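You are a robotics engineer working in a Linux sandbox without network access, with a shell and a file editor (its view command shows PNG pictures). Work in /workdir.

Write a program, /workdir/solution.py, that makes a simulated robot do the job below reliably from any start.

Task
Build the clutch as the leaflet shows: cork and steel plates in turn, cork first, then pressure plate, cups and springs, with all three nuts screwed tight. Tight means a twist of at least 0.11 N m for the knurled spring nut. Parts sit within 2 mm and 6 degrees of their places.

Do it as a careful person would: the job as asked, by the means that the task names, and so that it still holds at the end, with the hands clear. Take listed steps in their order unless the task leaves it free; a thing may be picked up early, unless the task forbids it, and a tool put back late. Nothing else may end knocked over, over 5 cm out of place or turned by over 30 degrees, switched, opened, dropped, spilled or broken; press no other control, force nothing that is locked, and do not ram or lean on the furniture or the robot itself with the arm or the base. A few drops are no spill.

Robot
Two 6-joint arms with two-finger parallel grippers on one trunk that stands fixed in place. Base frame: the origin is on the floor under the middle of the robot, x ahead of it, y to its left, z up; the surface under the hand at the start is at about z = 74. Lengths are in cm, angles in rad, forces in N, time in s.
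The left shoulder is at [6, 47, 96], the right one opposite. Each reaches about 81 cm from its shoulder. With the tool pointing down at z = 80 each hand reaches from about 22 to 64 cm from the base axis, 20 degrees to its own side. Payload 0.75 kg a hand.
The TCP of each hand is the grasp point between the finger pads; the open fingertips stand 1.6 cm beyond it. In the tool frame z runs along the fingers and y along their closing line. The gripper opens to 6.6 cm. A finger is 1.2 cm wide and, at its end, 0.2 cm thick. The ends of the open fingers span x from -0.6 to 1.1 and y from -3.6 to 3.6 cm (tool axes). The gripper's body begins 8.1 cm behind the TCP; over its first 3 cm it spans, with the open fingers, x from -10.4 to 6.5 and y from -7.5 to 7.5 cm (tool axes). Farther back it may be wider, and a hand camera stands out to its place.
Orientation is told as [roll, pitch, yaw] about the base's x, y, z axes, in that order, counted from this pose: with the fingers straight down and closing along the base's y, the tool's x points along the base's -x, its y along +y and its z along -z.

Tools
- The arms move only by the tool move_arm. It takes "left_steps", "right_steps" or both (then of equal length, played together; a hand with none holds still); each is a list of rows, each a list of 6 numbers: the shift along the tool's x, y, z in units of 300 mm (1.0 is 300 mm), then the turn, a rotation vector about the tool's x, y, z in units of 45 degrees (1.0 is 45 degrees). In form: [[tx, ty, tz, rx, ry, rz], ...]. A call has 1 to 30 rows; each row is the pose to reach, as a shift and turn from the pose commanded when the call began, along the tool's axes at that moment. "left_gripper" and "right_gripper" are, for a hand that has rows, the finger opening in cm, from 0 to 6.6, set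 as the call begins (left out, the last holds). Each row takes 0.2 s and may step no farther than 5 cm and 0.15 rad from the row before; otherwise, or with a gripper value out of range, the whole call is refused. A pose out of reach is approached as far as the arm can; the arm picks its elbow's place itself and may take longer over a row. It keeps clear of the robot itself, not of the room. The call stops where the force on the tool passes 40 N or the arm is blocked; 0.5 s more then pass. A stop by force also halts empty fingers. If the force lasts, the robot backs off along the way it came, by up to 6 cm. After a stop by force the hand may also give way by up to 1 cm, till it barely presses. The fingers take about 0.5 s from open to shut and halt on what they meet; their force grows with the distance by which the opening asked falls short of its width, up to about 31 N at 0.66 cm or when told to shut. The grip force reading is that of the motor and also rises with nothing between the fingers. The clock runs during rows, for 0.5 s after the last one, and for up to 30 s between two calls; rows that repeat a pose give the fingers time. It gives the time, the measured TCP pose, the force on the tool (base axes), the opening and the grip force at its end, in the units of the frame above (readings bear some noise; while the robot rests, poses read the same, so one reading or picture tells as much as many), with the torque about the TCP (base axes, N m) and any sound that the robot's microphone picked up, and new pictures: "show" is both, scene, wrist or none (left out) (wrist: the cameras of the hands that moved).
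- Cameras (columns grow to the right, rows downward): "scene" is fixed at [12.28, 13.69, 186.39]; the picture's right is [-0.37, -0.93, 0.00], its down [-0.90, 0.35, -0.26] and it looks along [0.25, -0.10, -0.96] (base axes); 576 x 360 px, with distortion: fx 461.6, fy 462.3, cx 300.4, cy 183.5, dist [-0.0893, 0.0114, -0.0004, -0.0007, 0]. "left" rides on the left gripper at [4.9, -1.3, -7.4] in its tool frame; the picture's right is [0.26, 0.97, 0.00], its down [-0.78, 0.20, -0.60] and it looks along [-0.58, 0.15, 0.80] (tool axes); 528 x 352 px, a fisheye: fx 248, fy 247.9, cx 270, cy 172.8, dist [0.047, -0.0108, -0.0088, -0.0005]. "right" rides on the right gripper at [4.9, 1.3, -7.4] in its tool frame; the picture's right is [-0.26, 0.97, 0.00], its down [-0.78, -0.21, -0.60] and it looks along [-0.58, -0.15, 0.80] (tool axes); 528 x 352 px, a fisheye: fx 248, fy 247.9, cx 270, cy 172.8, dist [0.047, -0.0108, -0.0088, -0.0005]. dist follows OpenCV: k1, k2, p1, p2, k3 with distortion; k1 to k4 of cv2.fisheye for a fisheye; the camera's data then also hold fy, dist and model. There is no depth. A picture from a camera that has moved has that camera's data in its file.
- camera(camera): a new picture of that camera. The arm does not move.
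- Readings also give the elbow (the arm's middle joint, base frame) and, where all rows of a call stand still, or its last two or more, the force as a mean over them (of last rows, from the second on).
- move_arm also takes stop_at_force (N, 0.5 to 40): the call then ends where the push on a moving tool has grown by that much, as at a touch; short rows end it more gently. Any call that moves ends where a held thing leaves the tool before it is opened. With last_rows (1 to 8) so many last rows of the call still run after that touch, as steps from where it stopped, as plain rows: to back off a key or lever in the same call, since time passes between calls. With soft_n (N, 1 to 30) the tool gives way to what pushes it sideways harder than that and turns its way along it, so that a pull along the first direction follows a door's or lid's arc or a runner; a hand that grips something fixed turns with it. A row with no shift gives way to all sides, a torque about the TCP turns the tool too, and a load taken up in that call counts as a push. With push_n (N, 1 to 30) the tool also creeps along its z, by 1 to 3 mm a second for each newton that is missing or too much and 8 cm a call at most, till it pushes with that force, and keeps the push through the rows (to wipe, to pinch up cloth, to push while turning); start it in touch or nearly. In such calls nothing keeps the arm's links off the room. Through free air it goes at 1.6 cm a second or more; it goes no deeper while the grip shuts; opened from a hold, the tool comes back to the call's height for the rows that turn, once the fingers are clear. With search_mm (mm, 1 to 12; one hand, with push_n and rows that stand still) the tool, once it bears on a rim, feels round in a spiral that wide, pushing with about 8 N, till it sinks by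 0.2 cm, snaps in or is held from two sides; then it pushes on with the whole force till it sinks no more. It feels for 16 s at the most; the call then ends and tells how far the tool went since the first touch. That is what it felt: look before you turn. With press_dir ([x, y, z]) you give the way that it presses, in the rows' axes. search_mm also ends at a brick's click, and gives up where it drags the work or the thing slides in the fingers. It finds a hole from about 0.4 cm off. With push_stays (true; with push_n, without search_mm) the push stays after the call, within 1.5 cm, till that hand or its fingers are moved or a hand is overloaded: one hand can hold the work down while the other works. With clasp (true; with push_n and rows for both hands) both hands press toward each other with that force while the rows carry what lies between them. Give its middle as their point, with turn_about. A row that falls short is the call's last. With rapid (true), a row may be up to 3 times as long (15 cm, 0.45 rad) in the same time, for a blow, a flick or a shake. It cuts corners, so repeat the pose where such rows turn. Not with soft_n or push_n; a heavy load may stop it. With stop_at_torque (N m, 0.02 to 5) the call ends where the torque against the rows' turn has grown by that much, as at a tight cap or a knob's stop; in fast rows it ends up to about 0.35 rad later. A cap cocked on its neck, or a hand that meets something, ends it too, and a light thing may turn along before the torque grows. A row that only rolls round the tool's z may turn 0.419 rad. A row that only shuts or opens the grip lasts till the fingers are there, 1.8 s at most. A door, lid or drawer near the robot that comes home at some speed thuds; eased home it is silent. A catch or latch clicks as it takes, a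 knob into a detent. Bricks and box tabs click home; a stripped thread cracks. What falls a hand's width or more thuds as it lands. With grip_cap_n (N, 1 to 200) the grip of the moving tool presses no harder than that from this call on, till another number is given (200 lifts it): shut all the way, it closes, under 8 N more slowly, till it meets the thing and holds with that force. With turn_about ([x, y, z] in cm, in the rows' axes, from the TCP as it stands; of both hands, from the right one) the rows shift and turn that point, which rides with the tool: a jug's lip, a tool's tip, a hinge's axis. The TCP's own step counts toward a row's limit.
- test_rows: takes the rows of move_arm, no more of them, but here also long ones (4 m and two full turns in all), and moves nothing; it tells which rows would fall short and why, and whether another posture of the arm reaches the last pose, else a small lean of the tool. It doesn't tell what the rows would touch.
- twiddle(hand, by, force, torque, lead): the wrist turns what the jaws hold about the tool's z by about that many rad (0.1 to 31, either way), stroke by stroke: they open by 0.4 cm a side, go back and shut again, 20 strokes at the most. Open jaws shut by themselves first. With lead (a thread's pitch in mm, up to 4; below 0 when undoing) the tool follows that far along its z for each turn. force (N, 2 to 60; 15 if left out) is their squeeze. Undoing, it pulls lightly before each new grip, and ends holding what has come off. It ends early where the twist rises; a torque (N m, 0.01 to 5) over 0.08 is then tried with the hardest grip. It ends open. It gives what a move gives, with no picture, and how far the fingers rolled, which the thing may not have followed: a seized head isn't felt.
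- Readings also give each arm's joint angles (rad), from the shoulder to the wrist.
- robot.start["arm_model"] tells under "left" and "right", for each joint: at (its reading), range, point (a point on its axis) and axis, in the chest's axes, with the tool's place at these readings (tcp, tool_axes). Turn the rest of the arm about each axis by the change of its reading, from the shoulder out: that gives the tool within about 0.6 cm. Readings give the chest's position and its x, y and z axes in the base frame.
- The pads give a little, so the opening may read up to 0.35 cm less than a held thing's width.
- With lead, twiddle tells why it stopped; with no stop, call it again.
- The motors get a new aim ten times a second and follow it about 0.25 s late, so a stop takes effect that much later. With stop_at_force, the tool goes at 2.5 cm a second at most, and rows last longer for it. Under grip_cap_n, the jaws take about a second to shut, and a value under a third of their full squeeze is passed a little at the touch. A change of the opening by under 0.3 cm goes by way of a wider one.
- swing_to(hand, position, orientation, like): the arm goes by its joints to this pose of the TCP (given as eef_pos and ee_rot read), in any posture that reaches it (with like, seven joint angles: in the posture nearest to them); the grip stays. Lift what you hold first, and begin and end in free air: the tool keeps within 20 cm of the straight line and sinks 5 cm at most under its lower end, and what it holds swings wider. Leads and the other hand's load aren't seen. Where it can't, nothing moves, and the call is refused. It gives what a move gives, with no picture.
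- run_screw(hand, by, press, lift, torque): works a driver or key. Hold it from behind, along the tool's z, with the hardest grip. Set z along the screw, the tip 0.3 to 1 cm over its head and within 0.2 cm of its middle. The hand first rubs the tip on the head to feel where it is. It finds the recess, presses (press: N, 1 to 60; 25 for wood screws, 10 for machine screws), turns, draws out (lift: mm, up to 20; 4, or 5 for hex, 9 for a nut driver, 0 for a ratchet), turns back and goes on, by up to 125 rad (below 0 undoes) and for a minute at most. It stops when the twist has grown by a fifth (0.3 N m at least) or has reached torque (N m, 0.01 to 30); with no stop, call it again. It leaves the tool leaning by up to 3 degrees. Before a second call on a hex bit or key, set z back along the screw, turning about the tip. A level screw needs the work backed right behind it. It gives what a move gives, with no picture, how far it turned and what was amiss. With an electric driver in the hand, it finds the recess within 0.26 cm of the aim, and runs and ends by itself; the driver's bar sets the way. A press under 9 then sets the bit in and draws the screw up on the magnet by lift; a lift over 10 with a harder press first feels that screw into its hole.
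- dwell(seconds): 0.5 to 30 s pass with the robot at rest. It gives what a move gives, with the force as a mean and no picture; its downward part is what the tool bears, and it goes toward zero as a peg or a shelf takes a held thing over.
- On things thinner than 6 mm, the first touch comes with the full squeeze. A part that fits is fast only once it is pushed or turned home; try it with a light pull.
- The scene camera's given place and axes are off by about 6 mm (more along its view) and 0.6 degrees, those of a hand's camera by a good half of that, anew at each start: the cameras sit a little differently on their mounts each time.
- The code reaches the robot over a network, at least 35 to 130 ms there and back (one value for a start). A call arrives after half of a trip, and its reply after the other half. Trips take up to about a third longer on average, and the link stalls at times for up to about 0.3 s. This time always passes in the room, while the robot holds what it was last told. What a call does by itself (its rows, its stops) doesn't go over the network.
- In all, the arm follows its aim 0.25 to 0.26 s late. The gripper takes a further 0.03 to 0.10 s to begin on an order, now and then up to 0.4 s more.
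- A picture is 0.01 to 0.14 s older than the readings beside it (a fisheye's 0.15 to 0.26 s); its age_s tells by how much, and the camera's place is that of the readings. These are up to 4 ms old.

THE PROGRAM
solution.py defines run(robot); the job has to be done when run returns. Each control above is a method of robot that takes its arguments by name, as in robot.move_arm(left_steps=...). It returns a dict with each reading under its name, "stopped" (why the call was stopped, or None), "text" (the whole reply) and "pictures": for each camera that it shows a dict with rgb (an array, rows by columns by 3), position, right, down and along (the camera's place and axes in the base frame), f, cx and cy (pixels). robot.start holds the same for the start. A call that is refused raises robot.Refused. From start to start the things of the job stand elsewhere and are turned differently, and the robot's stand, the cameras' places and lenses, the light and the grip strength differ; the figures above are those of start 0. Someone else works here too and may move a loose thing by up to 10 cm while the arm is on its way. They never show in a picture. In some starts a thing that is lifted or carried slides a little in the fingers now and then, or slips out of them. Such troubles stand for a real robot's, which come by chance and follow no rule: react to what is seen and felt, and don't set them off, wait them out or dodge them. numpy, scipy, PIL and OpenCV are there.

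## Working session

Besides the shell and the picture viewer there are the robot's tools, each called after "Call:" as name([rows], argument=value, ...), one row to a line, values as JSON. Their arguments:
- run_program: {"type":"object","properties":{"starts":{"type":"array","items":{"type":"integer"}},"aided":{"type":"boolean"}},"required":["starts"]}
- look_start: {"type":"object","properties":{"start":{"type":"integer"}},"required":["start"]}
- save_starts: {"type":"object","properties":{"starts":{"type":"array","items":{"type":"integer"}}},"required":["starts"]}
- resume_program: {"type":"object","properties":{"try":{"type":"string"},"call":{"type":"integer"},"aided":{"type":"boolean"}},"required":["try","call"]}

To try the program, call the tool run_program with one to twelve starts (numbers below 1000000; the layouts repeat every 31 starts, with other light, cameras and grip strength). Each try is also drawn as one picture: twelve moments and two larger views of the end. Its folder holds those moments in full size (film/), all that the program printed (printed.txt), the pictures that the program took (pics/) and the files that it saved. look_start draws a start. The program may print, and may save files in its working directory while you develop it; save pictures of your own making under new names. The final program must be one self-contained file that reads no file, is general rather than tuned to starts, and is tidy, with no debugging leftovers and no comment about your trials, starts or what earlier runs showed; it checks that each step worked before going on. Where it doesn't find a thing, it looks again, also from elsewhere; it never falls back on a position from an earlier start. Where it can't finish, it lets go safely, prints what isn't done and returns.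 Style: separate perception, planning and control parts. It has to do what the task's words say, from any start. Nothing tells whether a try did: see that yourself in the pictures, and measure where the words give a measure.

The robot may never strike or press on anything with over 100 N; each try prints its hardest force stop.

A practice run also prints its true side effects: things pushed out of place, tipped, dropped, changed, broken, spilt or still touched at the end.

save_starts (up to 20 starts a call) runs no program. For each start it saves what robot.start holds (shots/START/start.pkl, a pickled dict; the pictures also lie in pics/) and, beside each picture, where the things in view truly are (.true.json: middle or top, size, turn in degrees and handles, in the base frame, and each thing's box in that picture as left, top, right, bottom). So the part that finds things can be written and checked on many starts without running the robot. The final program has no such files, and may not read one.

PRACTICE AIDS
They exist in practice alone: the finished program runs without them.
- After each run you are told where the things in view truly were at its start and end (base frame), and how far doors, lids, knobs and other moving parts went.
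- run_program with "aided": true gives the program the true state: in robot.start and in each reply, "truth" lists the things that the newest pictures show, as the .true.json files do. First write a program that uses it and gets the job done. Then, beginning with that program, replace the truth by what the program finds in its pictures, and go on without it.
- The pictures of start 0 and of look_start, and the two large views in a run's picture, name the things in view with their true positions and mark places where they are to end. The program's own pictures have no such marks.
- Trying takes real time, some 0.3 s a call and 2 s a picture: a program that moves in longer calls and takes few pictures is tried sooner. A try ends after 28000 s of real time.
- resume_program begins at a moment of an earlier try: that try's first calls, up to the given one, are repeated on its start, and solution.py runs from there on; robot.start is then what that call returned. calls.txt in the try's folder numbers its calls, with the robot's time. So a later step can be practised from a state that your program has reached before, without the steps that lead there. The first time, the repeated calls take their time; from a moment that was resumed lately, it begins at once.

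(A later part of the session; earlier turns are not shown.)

Call:
run_program(starts=[110,111,215,240,100,101,102,103,105,106,108,109], aided=true)

```text
start 110: the program ran to its end; ended at 434 s after 131 calls; force stops 0; side effects: none; picture: runs/030_start110/film.png
truly, at the start (base frame, cm): clutch basket middle [55.4, -0.6, 78.3], turned -94.0 degrees; cork plate middle [46.7, 22.7, 76.5], turned -81.0 degrees; steel plate middle [47.2, -26.3, 76.4], turned -102.0 degrees; cork plate middle [60.3, 22.7, 76.5], turned -69.0 degrees; steel plate middle [47.7, -40.1, 76.4], turned -83.0 degrees; cork plate middle [46.7, 36.5, 76.5], turned -96.0 degrees; steel plate middle [61.3, -39.6, 76.4], turned -108.0 degrees; cork plate middle [60.3, 36.5, 76.5], turned -75.0 degrees; pressure plate middle [60.8, -40.8, 77.3], turned -72.0 degrees; spring cup middle [43.1, 7.4, 74.9], turned -174.0 degrees; clutch spring middle [41.4, -4.6, 75.5], turned 7.0 degrees; spring cup middle [66.6, 8.6, 75.0], turned 34.0 degrees; clutch spring middle [69.1, 35.6, 75.5], turned 174.0 degrees; spring cup middle [36.0, 23.9, 75.0], turned -142.0 degrees; clutch spring middle [42.1, -0.4, 75.5], turned -147.0 degrees; knurled spring nut middle [38.0, -28.3, 74.8], turned 102.0 degrees
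truly, at the end (base frame, cm): clutch basket middle [55.4, -0.6, 78.3], turned -94.0 degrees; cork plate middle [46.7, 22.7, 76.5], turned -81.0 degrees; steel plate middle [55.1, -11.2, 79.8], turned -92.0 degrees; cork plate middle [55.4, -0.6, 78.3], turned -33.0 degrees; steel plate middle [47.7, -40.1, 76.4], turned -83.0 degrees; cork plate middle [46.7, 36.5, 76.5], turned -96.0 degrees; steel plate middle [61.4, -39.6, 76.4], turned -108.0 degrees; cork plate middle [60.3, 36.5, 76.5], turned -75.0 degrees; pressure plate middle [47.7, -53.2, 74.8], turned -88.0 degrees; spring cup middle [43.1, 7.4, 74.9], turned -174.0 degrees; clutch spring middle [41.4, -4.6, 75.5], turned 7.0 degrees; spring cup middle [66.6, 8.6, 75.0], turned 34.0 degrees; clutch spring middle [69.1, 35.6, 75.5], turned 174.0 degrees; spring cup middle [36.0, 23.9, 75.0], turned -142.0 degrees; clutch spring middle [42.1, -0.4, 75.5], turned -147.0 degrees; knurled spring nut middle [38.0, -28.3, 74.8], turned 102.0 degrees
Setback: a part slipped out of the fingers
Setback: a part slipped out of the fingers
Setback: the steel plate slipped out
The clutch is built, and all three nuts are tight.

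start 111: the program ran to its end; ended at 1152 s after 457 calls; force stops 0; side effects: none; picture: runs/030_start111/film.png
truly, at the start (base frame, cm): clutch basket middle [51.5, 24.0, 78.3], turned -90.0 degrees; cork plate middle [43.5, 49.1, 76.5], turned -79.0 degrees; steel plate middle [40.0, -1.0, 76.4], turned -106.0 degrees; cork plate middle [57.1, 49.7, 76.5], turned -67.0 degrees; steel plate middle [39.4, -14.8, 76.4], turned -88.0 degrees; cork plate middle [43.0, 62.9, 76.5], turned -94.0 degrees; steel plate middle [53.0, -15.4, 76.4], turned -113.0 degrees; cork plate middle [56.6, 63.5, 76.5], turned -73.0 degrees; pressure plate middle [45.7, -5.2, 77.1], turned 160.0 degrees; spring cup middle [31.2, 38.4, 75.0], turned 101.0 degrees; clutch spring middle [30.5, 28.0, 75.5], turned -106.0 degrees; spring cup middle [61.9, 32.8, 75.0], turned -104.0 degrees; clutch spring middle [36.5, 25.6, 75.5], turned -28.0 degrees; spring cup middle [32.0, 43.8, 75.0], turned 175.0 degrees; clutch spring middle [63.7, -15.1, 75.5], turned -124.0 degrees; knurled spring nut middle [38.1, 31.2, 74.8], turned 137.0 degrees
truly, at the end (base frame, cm): clutch basket middle [51.5, 24.0, 78.3], turned -90.0 degrees; cork plate middle [51.5, 24.0, 78.3], turned 30.0 degrees; steel plate middle [51.5, 24.0, 78.5], turned 30.0 degrees; cork plate middle [57.1, 49.7, 76.5], turned -67.0 degrees; steel plate middle [39.4, -14.8, 76.4], turned -88.0 degrees; cork plate middle [43.0, 62.9, 76.5], turned -94.0 degrees; steel plate middle [53.0, -15.4, 76.4], turned -113.0 degrees; cork plate middle [56.6, 63.5, 76.5], turned -73.0 degrees; pressure plate middle [43.4, 49.0, 77.1], turned 32.0 degrees; spring cup middle [31.2, 38.4, 75.0], turned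 101.0 degrees; spring cup middle [61.9, 32.8, 75.0], turned -104.0 degrees; spring cup middle [32.0, 43.8, 75.0], turned 175.0 degrees; clutch spring middle [63.7, -15.1, 75.5], turned -124.0 degrees; knurled spring nut middle [38.1, 31.2, 74.8], turned 137.0 degrees; knurled spring nut middle [61.8, 19.6, 74.8], turned -39.0 degrees; knurled spring nut middle [41.4, 15.6, 74.8], turned -9.0 degrees
Setback: a part slipped out of the fingers
Setback: no cork plate is in its place
Setback: a part slipped out of the fingers
Setback: no cork plate is in its place
Setback: a part slipped out of the fingers
Setback: no steel plate is in its place
Setback: a part slipped out of the fingers
Setback: no steel plate is in its place
Setback: a part slipped out of the fingers
Setback: no pressure plate is in its place
Setback: a part slipped out of the fingers
Setback: no pressure plate is in its place
Setback: the pressure plate does not go down
Setback: the pressure plate does not go down
Setback: the pressure plate does not go down
Setback: the pressure plate slipped out
Setback: the pressure plate does not go down
time up

start 215: the program crashed; ended at 259 s after 60 calls; force stops 0; side effects: none; picture: runs/030_start215/film.png
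truly, at the start (base frame, cm): clutch basket middle [54.9, 4.0, 78.3], turned -79.0 degrees; cork plate middle [41.7, 27.7, 76.5], turned -81.0 degrees; steel plate middle [41.6, -22.2, 76.4], turned -100.0 degrees; cork plate middle [55.3, 27.7, 76.5], turned -69.0 degrees; steel plate middle [42.6, -36.0, 76.4], turned -83.0 degrees; cork plate middle [41.7, 41.5, 76.5], turned -96.0 degrees; steel plate middle [56.1, -35.0, 76.4], turned -106.0 degrees; cork plate middle [55.3, 41.5, 76.5], turned -75.0 degrees; pressure plate middle [41.7, -21.5, 77.3], turned -121.0 degrees; spring cup middle [31.1, 6.7, 75.0], turned -27.0 degrees; clutch spring middle [38.5, -2.5, 75.5], turned -142.0 degrees; spring cup middle [31.1, -8.7, 75.0], turned -103.0 degrees; clutch spring middle [33.8, 34.4, 75.5], turned 169.0 degrees; spring cup middle [65.1, 40.9, 75.0], turned 151.0 degrees; clutch spring middle [41.6, 7.2, 75.5], turned -89.0 degrees; knurled spring nut middle [33.3, -5.0, 74.8], turned -100.0 degrees
truly, at the end (base frame, cm): clutch basket middle [54.9, 4.0, 78.3], turned -79.0 degrees; cork plate middle [41.7, 27.7, 76.5], turned -81.0 degrees; steel plate middle [41.6, -22.2, 76.4], turned -100.0 degrees; cork plate middle [55.3, 27.7, 76.5], turned -69.0 degrees; steel plate middle [42.6, -36.0, 76.4], turned -83.0 degrees; cork plate middle [62.1, 7.3, 78.1], turned 116.0 degrees; steel plate middle [56.1, -35.0, 76.4], turned -106.0 degrees; cork plate middle [55.3, 41.5, 76.5], turned -75.0 degrees; pressure plate middle [41.7, -21.5, 77.3], turned -121.0 degrees; spring cup middle [31.1, 6.7, 75.0], turned -27.0 degrees; clutch spring middle [38.5, -2.5, 75.5], turned -142.0 degrees; spring cup middle [31.1, -8.7, 75.0], turned -103.0 degrees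; clutch spring middle [33.8, 34.4, 75.5], turned 169.0 degrees; spring cup middle [65.1, 40.9, 75.0], turned 151.0 degrees; clutch spring middle [41.6, 7.2, 75.5], turned -89.0 degrees; knurled spring nut middle [33.3, -5.0, 74.8], turned -100.0 degrees
Setback: a part slipped out of the fingers
Setback: no cork plate is in its place
Traceback (most recent call last):
  File "solution.py", line 3244, in run
    note('SEAT',job.open_seats[0].shape.name,'sim %.0f real %.0f'%(robot.last['time'],time.time()-t));job.fill(job.open_seats[0])
                                                                                                      ~~~~~~~~^^^^^^^^^^^^^^^^^^^
  File "solution.py", line 3107, in fill
    self.persist(self.mount, seat)
    ~~~~~~~~~~~~^^^^^^^^^^^^^^^^^^
  File "solution.py", line 3011, in persist
    return step(*arguments)
  File "solution.py", line 3099, in mount
    self.fetch(seat)
    ~~~~~~~~~~^^^^^^
  File "solution.py", line 3083, in fetch
    plans = [(self.planner.to_seat(part, seat), part) for part in self.free_parts(seat.shape)]
              ~~~~~~~~~~~~~~~~~~~~^^^^^^^^^^^^
  File "solution.py", line 1966, in to_seat
    best = min(best, self.lay_down(part, self.grasps(part, part.pose, odd_holds)), key=first)
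                                         ~~~~~~~~~~~^^^^^^^^^^^^^^^^^^^^^^^^^^^^
  File "solution.py", line 1872, in grasps
    for hand, (k, hold) in itertools.product(SIDES, enumerate(ways(part.shape))):
                                                              ~~~~^^^^^^^^^^^^
  File "solution.py", line 1741, in odd_holds
    hold = hold_at(np.zeros(3), 0, 0.0, 0.2, shape.length)
                                             ^^^^^^^^^^^^
AttributeError: 'CorkPlate' object has no attribute 'length'

start 240: the program ran to its end; ended at 1187 s after 477 calls; force stops 0; side effects: cl press is still touched; picture: runs/030_start240/film.png
truly, at the start (base frame, cm): clutch basket middle [52.6, 15.2, 78.3], turned -86.0 degrees; cork plate middle [43.3, 39.9, 76.5], turned -84.0 degrees; steel plate middle [43.4, -10.5, 76.4], turned -101.0 degrees; cork plate middle [56.8, 39.3, 76.5], turned -72.0 degrees; steel plate middle [44.1, -24.3, 76.4], turned -82.0 degrees; cork plate middle [43.9, 53.7, 76.5], turned -99.0 degrees; steel plate middle [57.7, -23.6, 76.4], turned -107.0 degrees; cork plate middle [57.5, 53.1, 76.5], turned -78.0 degrees; pressure plate middle [44.5, -25.5, 77.3], turned -109.0 degrees; spring cup middle [38.3, 23.1, 75.0], turned -143.0 degrees; clutch spring middle [32.6, 34.4, 75.5], turned 92.0 degrees; spring cup middle [31.8, -1.0, 75.0], turned -52.0 degrees; clutch spring middle [63.4, 19.6, 75.5], turned 1.0 degrees; spring cup middle [33.0, 18.2, 75.0], turned 105.0 degrees; clutch spring middle [41.9, 23.0, 75.5], turned -104.0 degrees; knurled spring nut middle [63.8, 14.7, 74.8], turned 142.0 degrees
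truly, at the end (base frame, cm): clutch basket middle [52.6, 15.2, 78.3], turned -86.0 degrees; cork plate middle [43.3, 39.9, 76.5], turned -84.0 degrees; steel plate middle [52.6, 15.2, 78.5], turned -145.0 degrees; cork plate middle [56.8, 39.3, 76.5], turned -72.0 degrees; steel plate middle [44.1, -24.3, 76.4], turned -82.0 degrees; cork plate middle [52.6, 15.2, 78.3], turned 154.0 degrees; steel plate middle [57.7, -23.6, 76.4], turned -107.0 degrees; cork plate middle [57.5, 53.1, 76.5], turned -78.0 degrees; pressure plate middle [52.6, 15.3, 80.8], turned 153.0 degrees; spring cup middle [37.9, 23.4, 75.0], turned -143.0 degrees; clutch spring middle [32.6, 34.4, 75.5], turned 92.0 degrees; spring cup middle [31.8, -1.0, 75.0], turned -52.0 degrees; clutch spring middle [63.4, 19.6, 75.5], turned 5.0 degrees; spring cup middle [33.0, 18.2, 75.0], turned 105.0 degrees; clutch spring middle [38.4, 25.1, 75.5], turned -69.0 degrees; knurled spring nut middle [63.8, 14.7, 74.8], turned 142.0 degrees
Setback: a part slipped out of the fingers
Setback: no cork plate is in its place
Setback: a part slipped out of the fingers
Setback: no cork plate is in its place
Setback: the fingers missed the cork plate
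Setback: no cork plate is in its place
Setback: a part slipped out of the fingers
Setback: no steel plate is in its place
Setback: a part slipped out of the fingers
Setback: no steel plate is in its place
Setback: a part slipped out of the fingers
Setback: no pressure plate is in its place
Setback: a part slipped out of the fingers
Setback: no pressure plate is in its place
Setback: the pressure plate does not go down
Setback: the pressure plate does not go down
Setback: the pressure plate does not go down
Setback: the pressure plate does not go down
time up

start 100: the program ran to its end; ended at 1209 s after 349 calls; force stops 0; side effects: cl plate0 on the floor; cl plate1 on the floor; picture: runs/030_start100/film.png
truly, at the start (base frame, cm): clutch basket middle [52.8, 13.7, 78.3], turned 27.0 degrees; cork plate middle [51.7, 37.7, 76.5], turned -81.0 degrees; steel plate middle [51.7, -9.7, 76.4], turned -104.0 degrees; cork plate middle [65.3, 37.7, 76.5], turned -69.0 degrees; steel plate middle [51.7, -23.5, 76.4], turned -87.0 degrees; cork plate middle [51.7, 51.5, 76.5], turned -96.0 degrees; steel plate middle [65.3, -23.5, 76.4], turned -110.0 degrees; cork plate middle [65.3, 51.5, 76.5], turned -75.0 degrees; pressure plate middle [59.4, -14.1, 77.0], turned 107.0 degrees; spring cup middle [42.6, 40.9, 75.0], turned 68.0 degrees; clutch spring middle [70.7, 23.6, 75.5], turned -68.0 degrees; spring cup middle [66.0, 9.4, 75.0], turned 15.0 degrees; clutch spring middle [58.5, 25.9, 76.9], turned 177.0 degrees; spring cup middle [67.3, 23.8, 75.0], turned -161.0 degrees; knurled spring nut middle [43.4, -1.1, 74.7], turned 92.0 degrees; knurled spring nut middle [42.9, -13.8, 74.8], turned 172.0 degrees
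truly, at the end (base frame, cm): clutch basket middle [52.8, 13.7, 78.3], turned 27.0 degrees; cork plate middle [29.3, 18.9, 0.2], turned -47.0 degrees; steel plate middle [27.2, 17.4, 0.4], turned -16.0 degrees; cork plate middle [65.3, 37.7, 76.5], turned -69.0 degrees; steel plate middle [52.8, 13.7, 78.5], turned 28.0 degrees; cork plate middle [52.8, 13.7, 78.3], turned -33.0 degrees; steel plate middle [65.3, -23.5, 76.4], turned -110.0 degrees; cork plate middle [65.3, 51.5, 76.5], turned -75.0 degrees; pressure plate middle [45.8, 23.8, 74.9], turned 58.0 degrees; spring cup middle [42.6, 40.9, 75.0], turned 68.0 degrees; clutch spring middle [70.7, 23.6, 75.5], turned -68.0 degrees; spring cup middle [66.0, 9.4, 75.0], turned 15.0 degrees; clutch spring middle [58.5, 25.9, 76.9], turned 177.0 degrees; spring cup middle [67.3, 23.8, 75.0], turned -161.0 degrees; clutch spring middle [69.2, -8.7, 76.9], turned -91.0 degrees; knurled spring nut middle [43.4, -1.1, 74.7], turned 92.0 degrees
Setback: a part slipped out of the fingers
Setback: no cork plate is in its place
Setback: a part slipped out of the fingers
Setback: no cork plate is in its place
Setback: a part slipped out of the fingers
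Setback: a part slipped out of the fingers
Setback: no steel plate is in its place
Setback: a part slipped out of the fingers
Setback: no steel plate is in its place
Setback: a part slipped out of the fingers
Setback: no pressure plate is in its place
Setback: the fingers missed the pressure plate
Setback: the fingers missed the pressure plate
Setback: the fingers missed the pressure plate
Setback: the fingers missed the pressure plate
Setback: the fingers missed the pressure plate
Setback: the fingers missed the pressure plate
Setback: the fingers missed the pressure plate
Setback: the pressure plate is not where it was
Setback: the fingers missed the pressure plate
Cannot go on: the fingers missed the pressure plate
Not put in: pressure plate

start 101: the program ran to its end; ended at 1183 s after 521 calls; force stops 0; side effects: none; picture: runs/030_start101/film.png
truly, at the start (base frame, cm): clutch basket middle [52.8, 3.3, 78.3], turned -93.0 degrees; cork plate middle [42.5, 29.1, 76.5], turned -83.0 degrees; steel plate middle [40.8, -24.4, 76.4], turned -101.0 degrees; cork plate middle [56.1, 28.6, 76.5], turned -71.0 degrees; steel plate middle [41.6, -38.2, 76.4], turned -84.0 degrees; cork plate middle [43.1, 42.9, 76.5], turned -98.0 degrees; steel plate middle [55.2, -37.4, 76.4], turned -107.0 degrees; cork plate middle [56.7, 42.3, 76.5], turned -77.0 degrees; pressure plate middle [51.0, -27.3, 77.0], turned -146.0 degrees; spring cup middle [37.9, 11.6, 75.0], turned 147.0 degrees; clutch spring middle [46.7, 16.9, 76.9], turned 14.0 degrees; spring cup middle [31.9, 15.9, 75.0], turned 65.0 degrees; clutch spring middle [30.3, 29.0, 75.5], turned -152.0 degrees; spring cup middle [38.9, -2.3, 75.0], turned -88.0 degrees; clutch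 spring middle [42.1, 9.2, 75.5], turned 89.0 degrees; knurled spring nut middle [30.3, -9.3, 74.8], turned 27.0 degrees
truly, at the end (base frame, cm): clutch basket middle [52.8, 3.3, 78.3], turned -93.0 degrees; cork plate middle [42.5, 29.1, 76.5], turned -83.0 degrees; steel plate middle [54.2, -50.8, 74.1], turned -27.0 degrees; cork plate middle [56.1, 28.6, 76.5], turned -71.0 degrees; steel plate middle [41.6, -38.2, 76.4], turned -84.0 degrees; cork plate middle [43.1, 42.9, 76.5], turned -98.0 degrees; steel plate middle [55.2, -37.4, 76.4], turned -107.0 degrees; cork plate middle [52.9, 3.3, 78.3], turned -93.0 degrees; pressure plate middle [56.6, 42.2, 77.1], turned 28.0 degrees; spring cup middle [37.9, 11.6, 75.0], turned 147.0 degrees; clutch spring middle [46.7, 16.9, 76.9], turned 14.0 degrees; spring cup middle [31.9, 15.9, 75.0], turned 65.0 degrees; clutch spring middle [30.3, 29.0, 75.5], turned -152.0 degrees; spring cup middle [38.9, -2.3, 75.0], turned -88.0 degrees; clutch spring middle [42.2, 15.6, 74.6], turned -100.0 degrees; knurled spring nut middle [30.3, -9.3, 74.8], turned 27.0 degrees
Setback: a part slipped out of the fingers
Setback: no cork plate is in its place
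Setback: a part slipped out of the fingers
Setback: no cork plate is in its place
Setback: a part slipped out of the fingers
Setback: a part slipped out of the fingers
Setback: no pressure plate is in its place
Setback: a part slipped out of the fingers
Setback: no pressure plate is in its place
Setback: the pressure plate does not go down
Setback: the pressure plate does not go down
Setback: the pressure plate does not go down
Setback: the pressure plate does not go down
Setback: the pressure plate does not go down
Setback: the pressure plate does not go down
Setback: the pressure plate does not go down
Cannot go on: the pressure plate does not go down
Not put in: pressure plate

start 102: the program ran to its end; ended at 1225 s after 426 calls; force stops 0; side effects: cl press is still touched; picture: runs/030_start102/film.png
truly, at the start (base frame, cm): clutch basket middle [51.2, 24.5, 78.3], turned -91.0 degrees; cork plate middle [43.7, 49.2, 76.5], turned -79.0 degrees; steel plate middle [39.0, -1.1, 76.4], turned -101.0 degrees; cork plate middle [57.3, 49.6, 76.5], turned -67.0 degrees; steel plate middle [39.8, -14.8, 76.4], turned -82.0 degrees; cork plate middle [43.3, 63.0, 76.5], turned -94.0 degrees; steel plate middle [53.4, -14.1, 76.4], turned -107.0 degrees; cork plate middle [56.9, 63.4, 76.5], turned -73.0 degrees; pressure plate middle [44.4, -6.8, 77.2], turned 169.0 degrees; spring cup middle [38.9, 32.4, 75.0], turned 25.0 degrees; clutch spring middle [31.2, 53.2, 75.5], turned 113.0 degrees; spring cup middle [31.9, 57.0, 75.0], turned 77.0 degrees; clutch spring middle [61.0, 16.9, 75.5], turned 21.0 degrees; spring cup middle [31.3, 31.4, 75.0], turned 114.0 degrees; clutch spring middle [43.4, 13.7, 74.6], turned -177.0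 degrees; knurled spring nut middle [39.3, 8.1, 76.2], turned 175.0 degrees
truly, at the end (base frame, cm): clutch basket middle [51.2, 24.5, 78.3], turned -91.0 degrees; cork plate middle [43.7, 49.2, 76.5], turned -79.0 degrees; steel plate middle [39.9, 27.3, 74.9], turned 118.0 degrees; cork plate middle [57.3, 49.6, 76.5], turned -67.0 degrees; steel plate middle [39.8, -14.8, 76.4], turned -82.0 degrees; cork plate middle [51.2, 24.5, 78.3], turned -31.0 degrees; steel plate middle [51.2, 24.5, 78.5], turned -91.0 degrees; cork plate middle [56.9, 63.4, 76.5], turned -73.0 degrees; pressure plate middle [51.2, 24.5, 80.8], turned 150.0 degrees; spring cup middle [37.3, 33.7, 75.0], turned 11.0 degrees; clutch spring middle [31.2, 53.2, 75.5], turned 113.0 degrees; spring cup middle [31.9, 57.0, 75.0], turned 77.0 degrees; clutch spring middle [61.0, 16.9, 75.5], turned 21.0 degrees; spring cup middle [31.3, 31.4, 75.0], turned 114.0 degrees; clutch spring middle [43.4, 13.7, 74.6], turned -177.0 degrees; knurled spring nut middle [39.3, 8.1, 76.2], turned 175.0 degrees
Setback: a part slipped out of the fingers
Setback: no cork plate is in its place
Setback: a part slipped out of the fingers
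Setback: no cork plate is in its place
Setback: a part slipped out of the fingers
Setback: no steel plate is in its place
Setback: a part slipped out of the fingers
Setback: no steel plate is in its place
Setback: a part slipped out of the fingers
Setback: no pressure plate is in its place
Setback: a part slipped out of the fingers
Setback: no pressure plate is in its place
Setback: the pressure plate does not go down
Setback: the pressure plate does not go down
Setback: the pressure plate does not go down
time up

start 103: the program ran to its end; ended at 712 s after 235 calls; force stops 0; side effects: none; picture: runs/030_start103/film.png
truly, at the start (base frame, cm): clutch basket middle [47.6, -10.2, 78.3], turned -91.0 degrees; cork plate middle [36.9, 17.9, 76.5], turned -82.0 degrees; steel plate middle [36.7, -34.7, 76.4], turned -104.0 degrees; cork plate middle [50.5, 17.6, 76.5], turned -70.0 degrees; steel plate middle [36.7, -48.5, 76.4], turned -87.0 degrees; cork plate middle [37.2, 31.7, 76.5], turned -97.0 degrees; steel plate middle [50.3, -48.5, 76.4], turned -110.0 degrees; cork plate middle [50.8, 31.4, 76.5], turned -76.0 degrees; pressure plate middle [50.8, -38.1, 77.0], turned 33.0 degrees; spring cup middle [29.5, -3.7, 75.0], turned 155.0 degrees; clutch spring middle [28.2, -15.3, 75.5], turned 45.0 degrees; spring cup middle [25.8, 0.4, 75.0], turned -157.0 degrees; clutch spring middle [60.7, 17.5, 75.5], turned 87.0 degrees; spring cup middle [33.3, -2.7, 75.0], turned 98.0 degrees; clutch spring middle [39.0, -20.8, 75.5], turned 81.0 degrees; knurled spring nut middle [32.0, -17.5, 74.8], turned -25.0 degrees
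truly, at the end (base frame, cm): clutch basket middle [47.6, -10.2, 78.3], turned -91.0 degrees; cork plate middle [47.6, -10.2, 78.3], turned 29.0 degrees; steel plate middle [36.7, -34.7, 76.4], turned -104.0 degrees; cork plate middle [50.5, 17.6, 76.5], turned -70.0 degrees; steel plate middle [36.6, -48.5, 76.4], turned 30.0 degrees; cork plate middle [37.2, 31.7, 76.5], turned -97.0 degrees; steel plate middle [50.3, -48.5, 76.4], turned -110.0 degrees; cork plate middle [50.8, 31.4, 76.5], turned -76.0 degrees; pressure plate middle [31.2, -9.0, 74.8], turned -110.0 degrees; spring cup middle [28.7, -2.4, 75.0], turned 128.0 degrees; clutch spring middle [28.2, -15.3, 75.5], turned 45.0 degrees; spring cup middle [25.8, 0.4, 75.0], turned -157.0 degrees; clutch spring middle [60.7, 17.5, 75.5], turned 87.0 degrees; spring cup middle [33.3, -2.7, 75.0], turned 98.0 degrees; clutch spring middle [39.0, -20.8, 75.5], turned 81.0 degrees; knurled spring nut middle [32.0, -17.5, 74.8], turned -25.0 degrees
Setback: a part slipped out of the fingers
Setback: no cork plate is in its place
Setback: a part slipped out of the fingers
Setback: no cork plate is in its place
Setback: a part slipped out of the fingers
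Setback: a part slipped out of the fingers
Setback: no pressure plate is in its place
Setback: a part slipped out of the fingers
Setback: no pressure plate is in its place
Setback: the fingers missed the pressure plate
Setback: the fingers missed the pressure plate
Setback: the fingers missed the pressure plate
Setback: the fingers missed the pressure plate
Setback: the fingers missed the pressure plate
Setback: the fingers missed the pressure plate
Setback: the fingers missed the pressure plate
Cannot go on: the fingers missed the pressure plate
Not put in: pressure plate

start 105: the program ran to its end; ended at 1177 s after 453 calls; force stops 0; side effects: cl press is still touched; picture: runs/030_start105/film.png
truly, at the start (base frame, cm): clutch basket middle [47.3, 18.4, 78.3], turned -99.0 degrees; cork plate middle [36.7, 42.7, 76.5], turned -81.0 degrees; steel plate middle [37.3, -7.6, 76.4], turned -105.0 degrees; cork plate middle [50.3, 42.7, 76.5], turned -69.0 degrees; steel plate middle [36.9, -21.4, 76.4], turned -88.0 degrees; cork plate middle [36.7, 56.5, 76.5], turned -96.0 degrees; steel plate middle [50.5, -21.7, 76.4], turned -111.0 degrees; cork plate middle [50.3, 56.5, 76.5], turned -75.0 degrees; pressure plate middle [44.4, -8.0, 77.2], turned 49.0 degrees; spring cup middle [34.2, 26.4, 75.0], turned 150.0 degrees; clutch spring middle [54.4, 65.6, 75.5], turned -149.0 degrees; spring cup middle [35.6, 15.6, 75.0], turned -161.0 degrees; clutch spring middle [31.7, 19.8, 75.5], turned -15.0 degrees; spring cup middle [60.3, 45.9, 75.0], turned 101.0 degrees; clutch spring middle [32.8, 2.7, 76.9], turned 90.0 degrees; knurled spring nut middle [27.7, -0.3, 74.8], turned -109.0 degrees
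truly, at the end (base frame, cm): clutch basket middle [47.3, 18.4, 78.3], turned -99.0 degrees; cork plate middle [36.7, 42.7, 76.5], turned -81.0 degrees; steel plate middle [47.3, 18.4, 78.5], turned -39.0 degrees; cork plate middle [50.3, 42.7, 76.5], turned -69.0 degrees; steel plate middle [36.9, -21.4, 76.4], turned -88.0 degrees; cork plate middle [47.4, 18.4, 78.3], turned -159.0 degrees; steel plate middle [50.5, -21.7, 76.4], turned -111.0 degrees; pressure plate middle [47.4, 18.4, 80.8], turned 138.0 degrees; spring cup middle [34.2, 26.4, 75.0], turned 150.0 degrees; spring cup middle [35.6, 15.6, 75.0], turned -161.0 degrees; clutch spring middle [31.7, 19.8, 75.5], turned -15.0 degrees; spring cup middle [60.3, 45.9, 75.0], turned 101.0 degrees; knurled spring nut middle [27.7, -0.3, 74.8], turned -109.0 degrees; knurled spring nut middle [49.4, -15.1, 76.2], turned -151.0 degrees; knurled spring nut middle [52.0, 3.9, 76.2], turned -168.0 degrees; clutch leaflet middle [71.9, 18.6, 87.3], turned -84.0 degrees
Setback: a part slipped out of the fingers
Setback: no cork plate is in its place
Setback: a part slipped out of the fingers
Setback: no cork plate is in its place
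Setback: a part slipped out of the fingers
Setback: no steel plate is in its place
Setback: a part slipped out of the fingers
Setback: no steel plate is in its place
Setback: a part slipped out of the fingers
Setback: no pressure plate is in its place
Setback: a part slipped out of the fingers
Setback: no pressure plate is in its place
Setback: the pressure plate does not go down
Setback: the pressure plate does not go down
Setback: the pressure plate does not go down
Setback: the pressure plate does not go down
time up

start 106: the program ran to its end; ended at 1204 s after 446 calls; force stops 0; side effects: none; picture: runs/030_start106/film.png
truly, at the start (base frame, cm): clutch basket middle [42.3, 9.2, 78.3], turned -89.0 degrees; cork plate middle [36.1, 35.8, 76.5], turned -75.0 degrees; steel plate middle [36.6, -14.6, 76.4], turned -105.0 degrees; cork plate middle [49.6, 37.1, 76.5], turned -63.0 degrees; steel plate middle [36.7, -28.5, 76.4], turned -85.0 degrees; cork plate middle [34.7, 49.5, 76.5], turned -90.0 degrees; steel plate middle [50.3, -28.5, 76.4], turned -110.0 degrees; cork plate middle [48.3, 50.8, 76.5], turned -69.0 degrees; pressure plate middle [41.1, -18.0, 77.2], turned 69.0 degrees; spring cup middle [27.3, 2.9, 75.0], turned -21.0 degrees; clutch spring middle [53.1, 4.2, 75.5], turned -119.0 degrees; spring cup middle [56.9, 11.5, 75.0], turned -180.0 degrees; clutch spring middle [28.8, 19.7, 75.5], turned -31.0 degrees; spring cup middle [52.4, 11.3, 75.0], turned -72.0 degrees; clutch spring middle [57.9, -14.3, 75.5], turned 154.0 degrees; knurled spring nut middle [56.3, -10.8, 76.2], turned -172.0 degrees
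truly, at the end (base frame, cm): clutch basket middle [42.3, 9.2, 78.3], turned -89.0 degrees; cork plate middle [36.1, 35.8, 76.5], turned -75.0 degrees; steel plate middle [42.3, 9.2, 78.5], turned 91.0 degrees; cork plate middle [49.6, 37.1, 76.5], turned -63.0 degrees; steel plate middle [36.7, -28.5, 76.4], turned -85.0 degrees; cork plate middle [42.3, 9.2, 78.3], turned -29.0 degrees; steel plate middle [50.3, -28.5, 76.4], turned -110.0 degrees; cork plate middle [48.3, 50.8, 76.5], turned -69.0 degrees; pressure plate middle [34.6, 49.3, 77.1], turned 35.0 degrees; spring cup middle [27.3, 2.9, 75.0], turned -21.0 degrees; clutch spring middle [53.1, 4.2, 75.5], turned -119.0 degrees; spring cup middle [56.9, 11.5, 75.0], turned -180.0 degrees; clutch spring middle [28.8, 19.7, 75.5], turned -31.0 degrees; spring cup middle [52.3, 10.9, 75.0], turned -69.0 degrees; clutch spring middle [57.9, -14.3, 75.5], turned 154.0 degrees; knurled spring nut middle [56.3, -10.8, 76.2], turned -172.0 degrees
Setback: a part slipped out of the fingers
Setback: no cork plate is in its place
Setback: a part slipped out of the fingers
Setback: no cork plate is in its place
Setback: the fingers missed the cork plate
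Setback: no cork plate is in its place
Setback: the fingers missed the cork plate
Setback: no cork plate is in its place
Setback: a part slipped out of the fingers
Setback: no steel plate is in its place
Setback: a part slipped out of the fingers
Setback: no steel plate is in its place
Setback: a part slipped out of the fingers
Setback: no pressure plate is in its place
Setback: a part slipped out of the fingers
Setback: no pressure plate is in its place
Setback: the pressure plate does not go down
Setback: the pressure plate does not go down
Setback: the pressure plate does not go down
Setback: the pressure plate does not go down
time up

start 108: the program ran to its end; ended at 815 s after 293 calls; force stops 0; side effects: none; picture: runs/030_start108/film.png
truly, at the start (base frame, cm): clutch basket middle [44.4, 4.0, 78.3], turned 18.0 degrees; cork plate middle [36.7, 27.7, 76.5], turned -81.0 degrees; steel plate middle [35.8, -21.2, 76.4], turned -106.0 degrees; cork plate middle [50.3, 27.7, 76.5], turned -69.0 degrees; steel plate middle [35.3, -35.0, 76.4], turned -89.0 degrees; cork plate middle [36.7, 41.5, 76.5], turned -96.0 degrees; steel plate middle [48.9, -35.4, 76.4], turned -112.0 degrees; cork plate middle [50.3, 41.5, 76.5], turned -75.0 degrees; pressure plate middle [48.6, -27.1, 77.2], turned 108.0 degrees; spring cup middle [27.5, 35.8, 75.0], turned -14.0 degrees; clutch spring middle [31.9, 6.4, 75.5], turned 54.0 degrees; spring cup middle [59.9, 40.7, 75.0], turned 120.0 degrees; clutch spring middle [61.6, 32.9, 75.5], turned -176.0 degrees; spring cup middle [31.4, 12.0, 75.0], turned -167.0 degrees; clutch spring middle [58.7, -24.0, 75.5], turned -144.0 degrees; knurled spring nut middle [33.5, -8.6, 76.2], turned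 -119.0 degrees
truly, at the end (base frame, cm): clutch basket middle [44.4, 4.0, 78.3], turned 18.0 degrees; cork plate middle [36.7, 27.7, 76.5], turned -81.0 degrees; steel plate middle [44.3, 4.0, 78.5], turned -42.0 degrees; cork plate middle [50.3, 27.7, 76.5], turned -69.0 degrees; steel plate middle [35.3, -35.0, 76.4], turned -89.0 degrees; cork plate middle [36.5, 40.9, 76.5], turned -95.0 degrees; steel plate middle [30.7, 0.2, 74.1], turned -67.0 degrees; cork plate middle [44.3, 4.0, 78.3], turned 138.0 degrees; pressure plate middle [43.4, -9.5, 76.2], turned 18.0 degrees; spring cup middle [27.5, 35.8, 75.0], turned -14.0 degrees; clutch spring middle [30.5, 8.2, 74.6], turned 39.0 degrees; spring cup middle [59.9, 40.7, 75.0], turned 120.0 degrees; clutch spring middle [61.6, 32.9, 75.5], turned -176.0 degrees; spring cup middle [31.4, 12.0, 75.0], turned -167.0 degrees; clutch spring middle [58.7, -24.0, 75.5], turned -144.0 degrees; knurled spring nut middle [33.5, -8.6, 76.2], turned -119.0 degrees
Setback: the cork plate slipped out
Setback: a part slipped out of the fingers
Setback: no cork plate is in its place
Setback: a part slipped out of the fingers
Setback: no cork plate is in its place
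Setback: a part slipped out of the fingers
Setback: no steel plate is in its place
Setback: a part slipped out of the fingers
Setback: no steel plate is in its place
Setback: a part slipped out of the fingers
Setback: no pressure plate is in its place
Setback: the fingers missed the pressure plate
Setback: the fingers missed the pressure plate
Setback: the fingers missed the pressure plate
Setback: the fingers missed the pressure plate
Setback: the fingers missed the pressure plate
Setback: the fingers missed the pressure plate
Setback: the fingers missed the pressure plate
Setback: the fingers missed the pressure plate
Setback: the fingers missed the pressure plate
Cannot go on: the fingers missed the pressure plate
Not put in: pressure plate

start 109: the program ran to its end; ended at 1170 s after 476 calls; force stops 0; side effects: cl press is still touched; picture: runs/030_start109/film.png
truly, at the start (base frame, cm): clutch basket middle [51.5, 14.0, 78.3], turned -90.0 degrees; cork plate middle [41.7, 37.7, 76.5], turned -81.0 degrees; steel plate middle [39.7, -13.0, 76.4], turned -97.0 degrees; cork plate middle [55.3, 37.7, 76.5], turned -69.0 degrees; steel plate middle [41.5, -26.7, 76.4], turned -80.0 degrees; cork plate middle [41.7, 51.5, 76.5], turned -96.0 degrees; steel plate middle [55.0, -25.0, 76.4], turned -103.0 degrees; cork plate middle [55.3, 51.5, 76.5], turned -75.0 degrees; pressure plate middle [55.1, -14.5, 77.0], turned 44.0 degrees; spring cup middle [32.3, 53.9, 75.0], turned -56.0 degrees; clutch spring middle [63.7, 6.5, 75.5], turned -176.0 degrees; spring cup middle [56.3, 25.5, 76.4], turned -159.0 degrees; clutch spring middle [37.9, 7.4, 75.5], turned 126.0 degrees; spring cup middle [40.1, 22.5, 75.0], turned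 -156.0 degrees; clutch spring middle [41.2, 18.9, 75.5], turned 148.0 degrees; knurled spring nut middle [37.2, 13.5, 74.8], turned -166.0 degrees
truly, at the end (base frame, cm): clutch basket middle [51.5, 14.0, 78.3], turned -90.0 degrees; cork plate middle [41.7, 37.7, 76.5], turned -81.0 degrees; steel plate middle [51.5, 14.0, 78.5], turned 150.0 degrees; cork plate middle [55.3, 37.7, 76.5], turned -69.0 degrees; steel plate middle [41.5, -26.7, 76.4], turned -80.0 degrees; cork plate middle [51.5, 14.0, 78.3], turned -90.0 degrees; steel plate middle [55.0, -25.0, 76.4], turned -103.0 degrees; cork plate middle [55.3, 51.5, 76.5], turned -75.0 degrees; pressure plate middle [51.5, 14.0, 85.1], turned 149.0 degrees; spring cup middle [32.3, 53.9, 75.0], turned -56.0 degrees; clutch spring middle [63.7, 6.5, 75.5], turned -176.0 degrees; spring cup middle [56.4, 25.7, 76.4], turned -164.0 degrees; spring cup middle [40.0, 22.8, 75.0], turned -158.0 degrees; clutch spring middle [39.5, 16.3, 74.6], turned -118.0 degrees; knurled spring nut middle [37.2, 13.5, 74.8], turned -166.0 degrees; knurled spring nut middle [47.7, 1.6, 74.8], turned -125.0 degrees
Setback: a part slipped out of the fingers
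Setback: no cork plate is in its place
Setback: the fingers missed the cork plate
Setback: no cork plate is in its place
Setback: a part slipped out of the fingers
Setback: no cork plate is in its place
Setback: a part slipped out of the fingers
Setback: no steel plate is in its place
Setback: a part slipped out of the fingers
Setback: no steel plate is in its place
Setback: a part slipped out of the fingers
Setback: no pressure plate is in its place
Setback: a part slipped out of the fingers
Setback: no pressure plate is in its place
Setback: the pressure plate does not go down
Setback: the pressure plate does not go down
Setback: the pressure plate does not go down
Setback: the pressure plate does not go down
Setback: the pressure plate does not go down
time up
```

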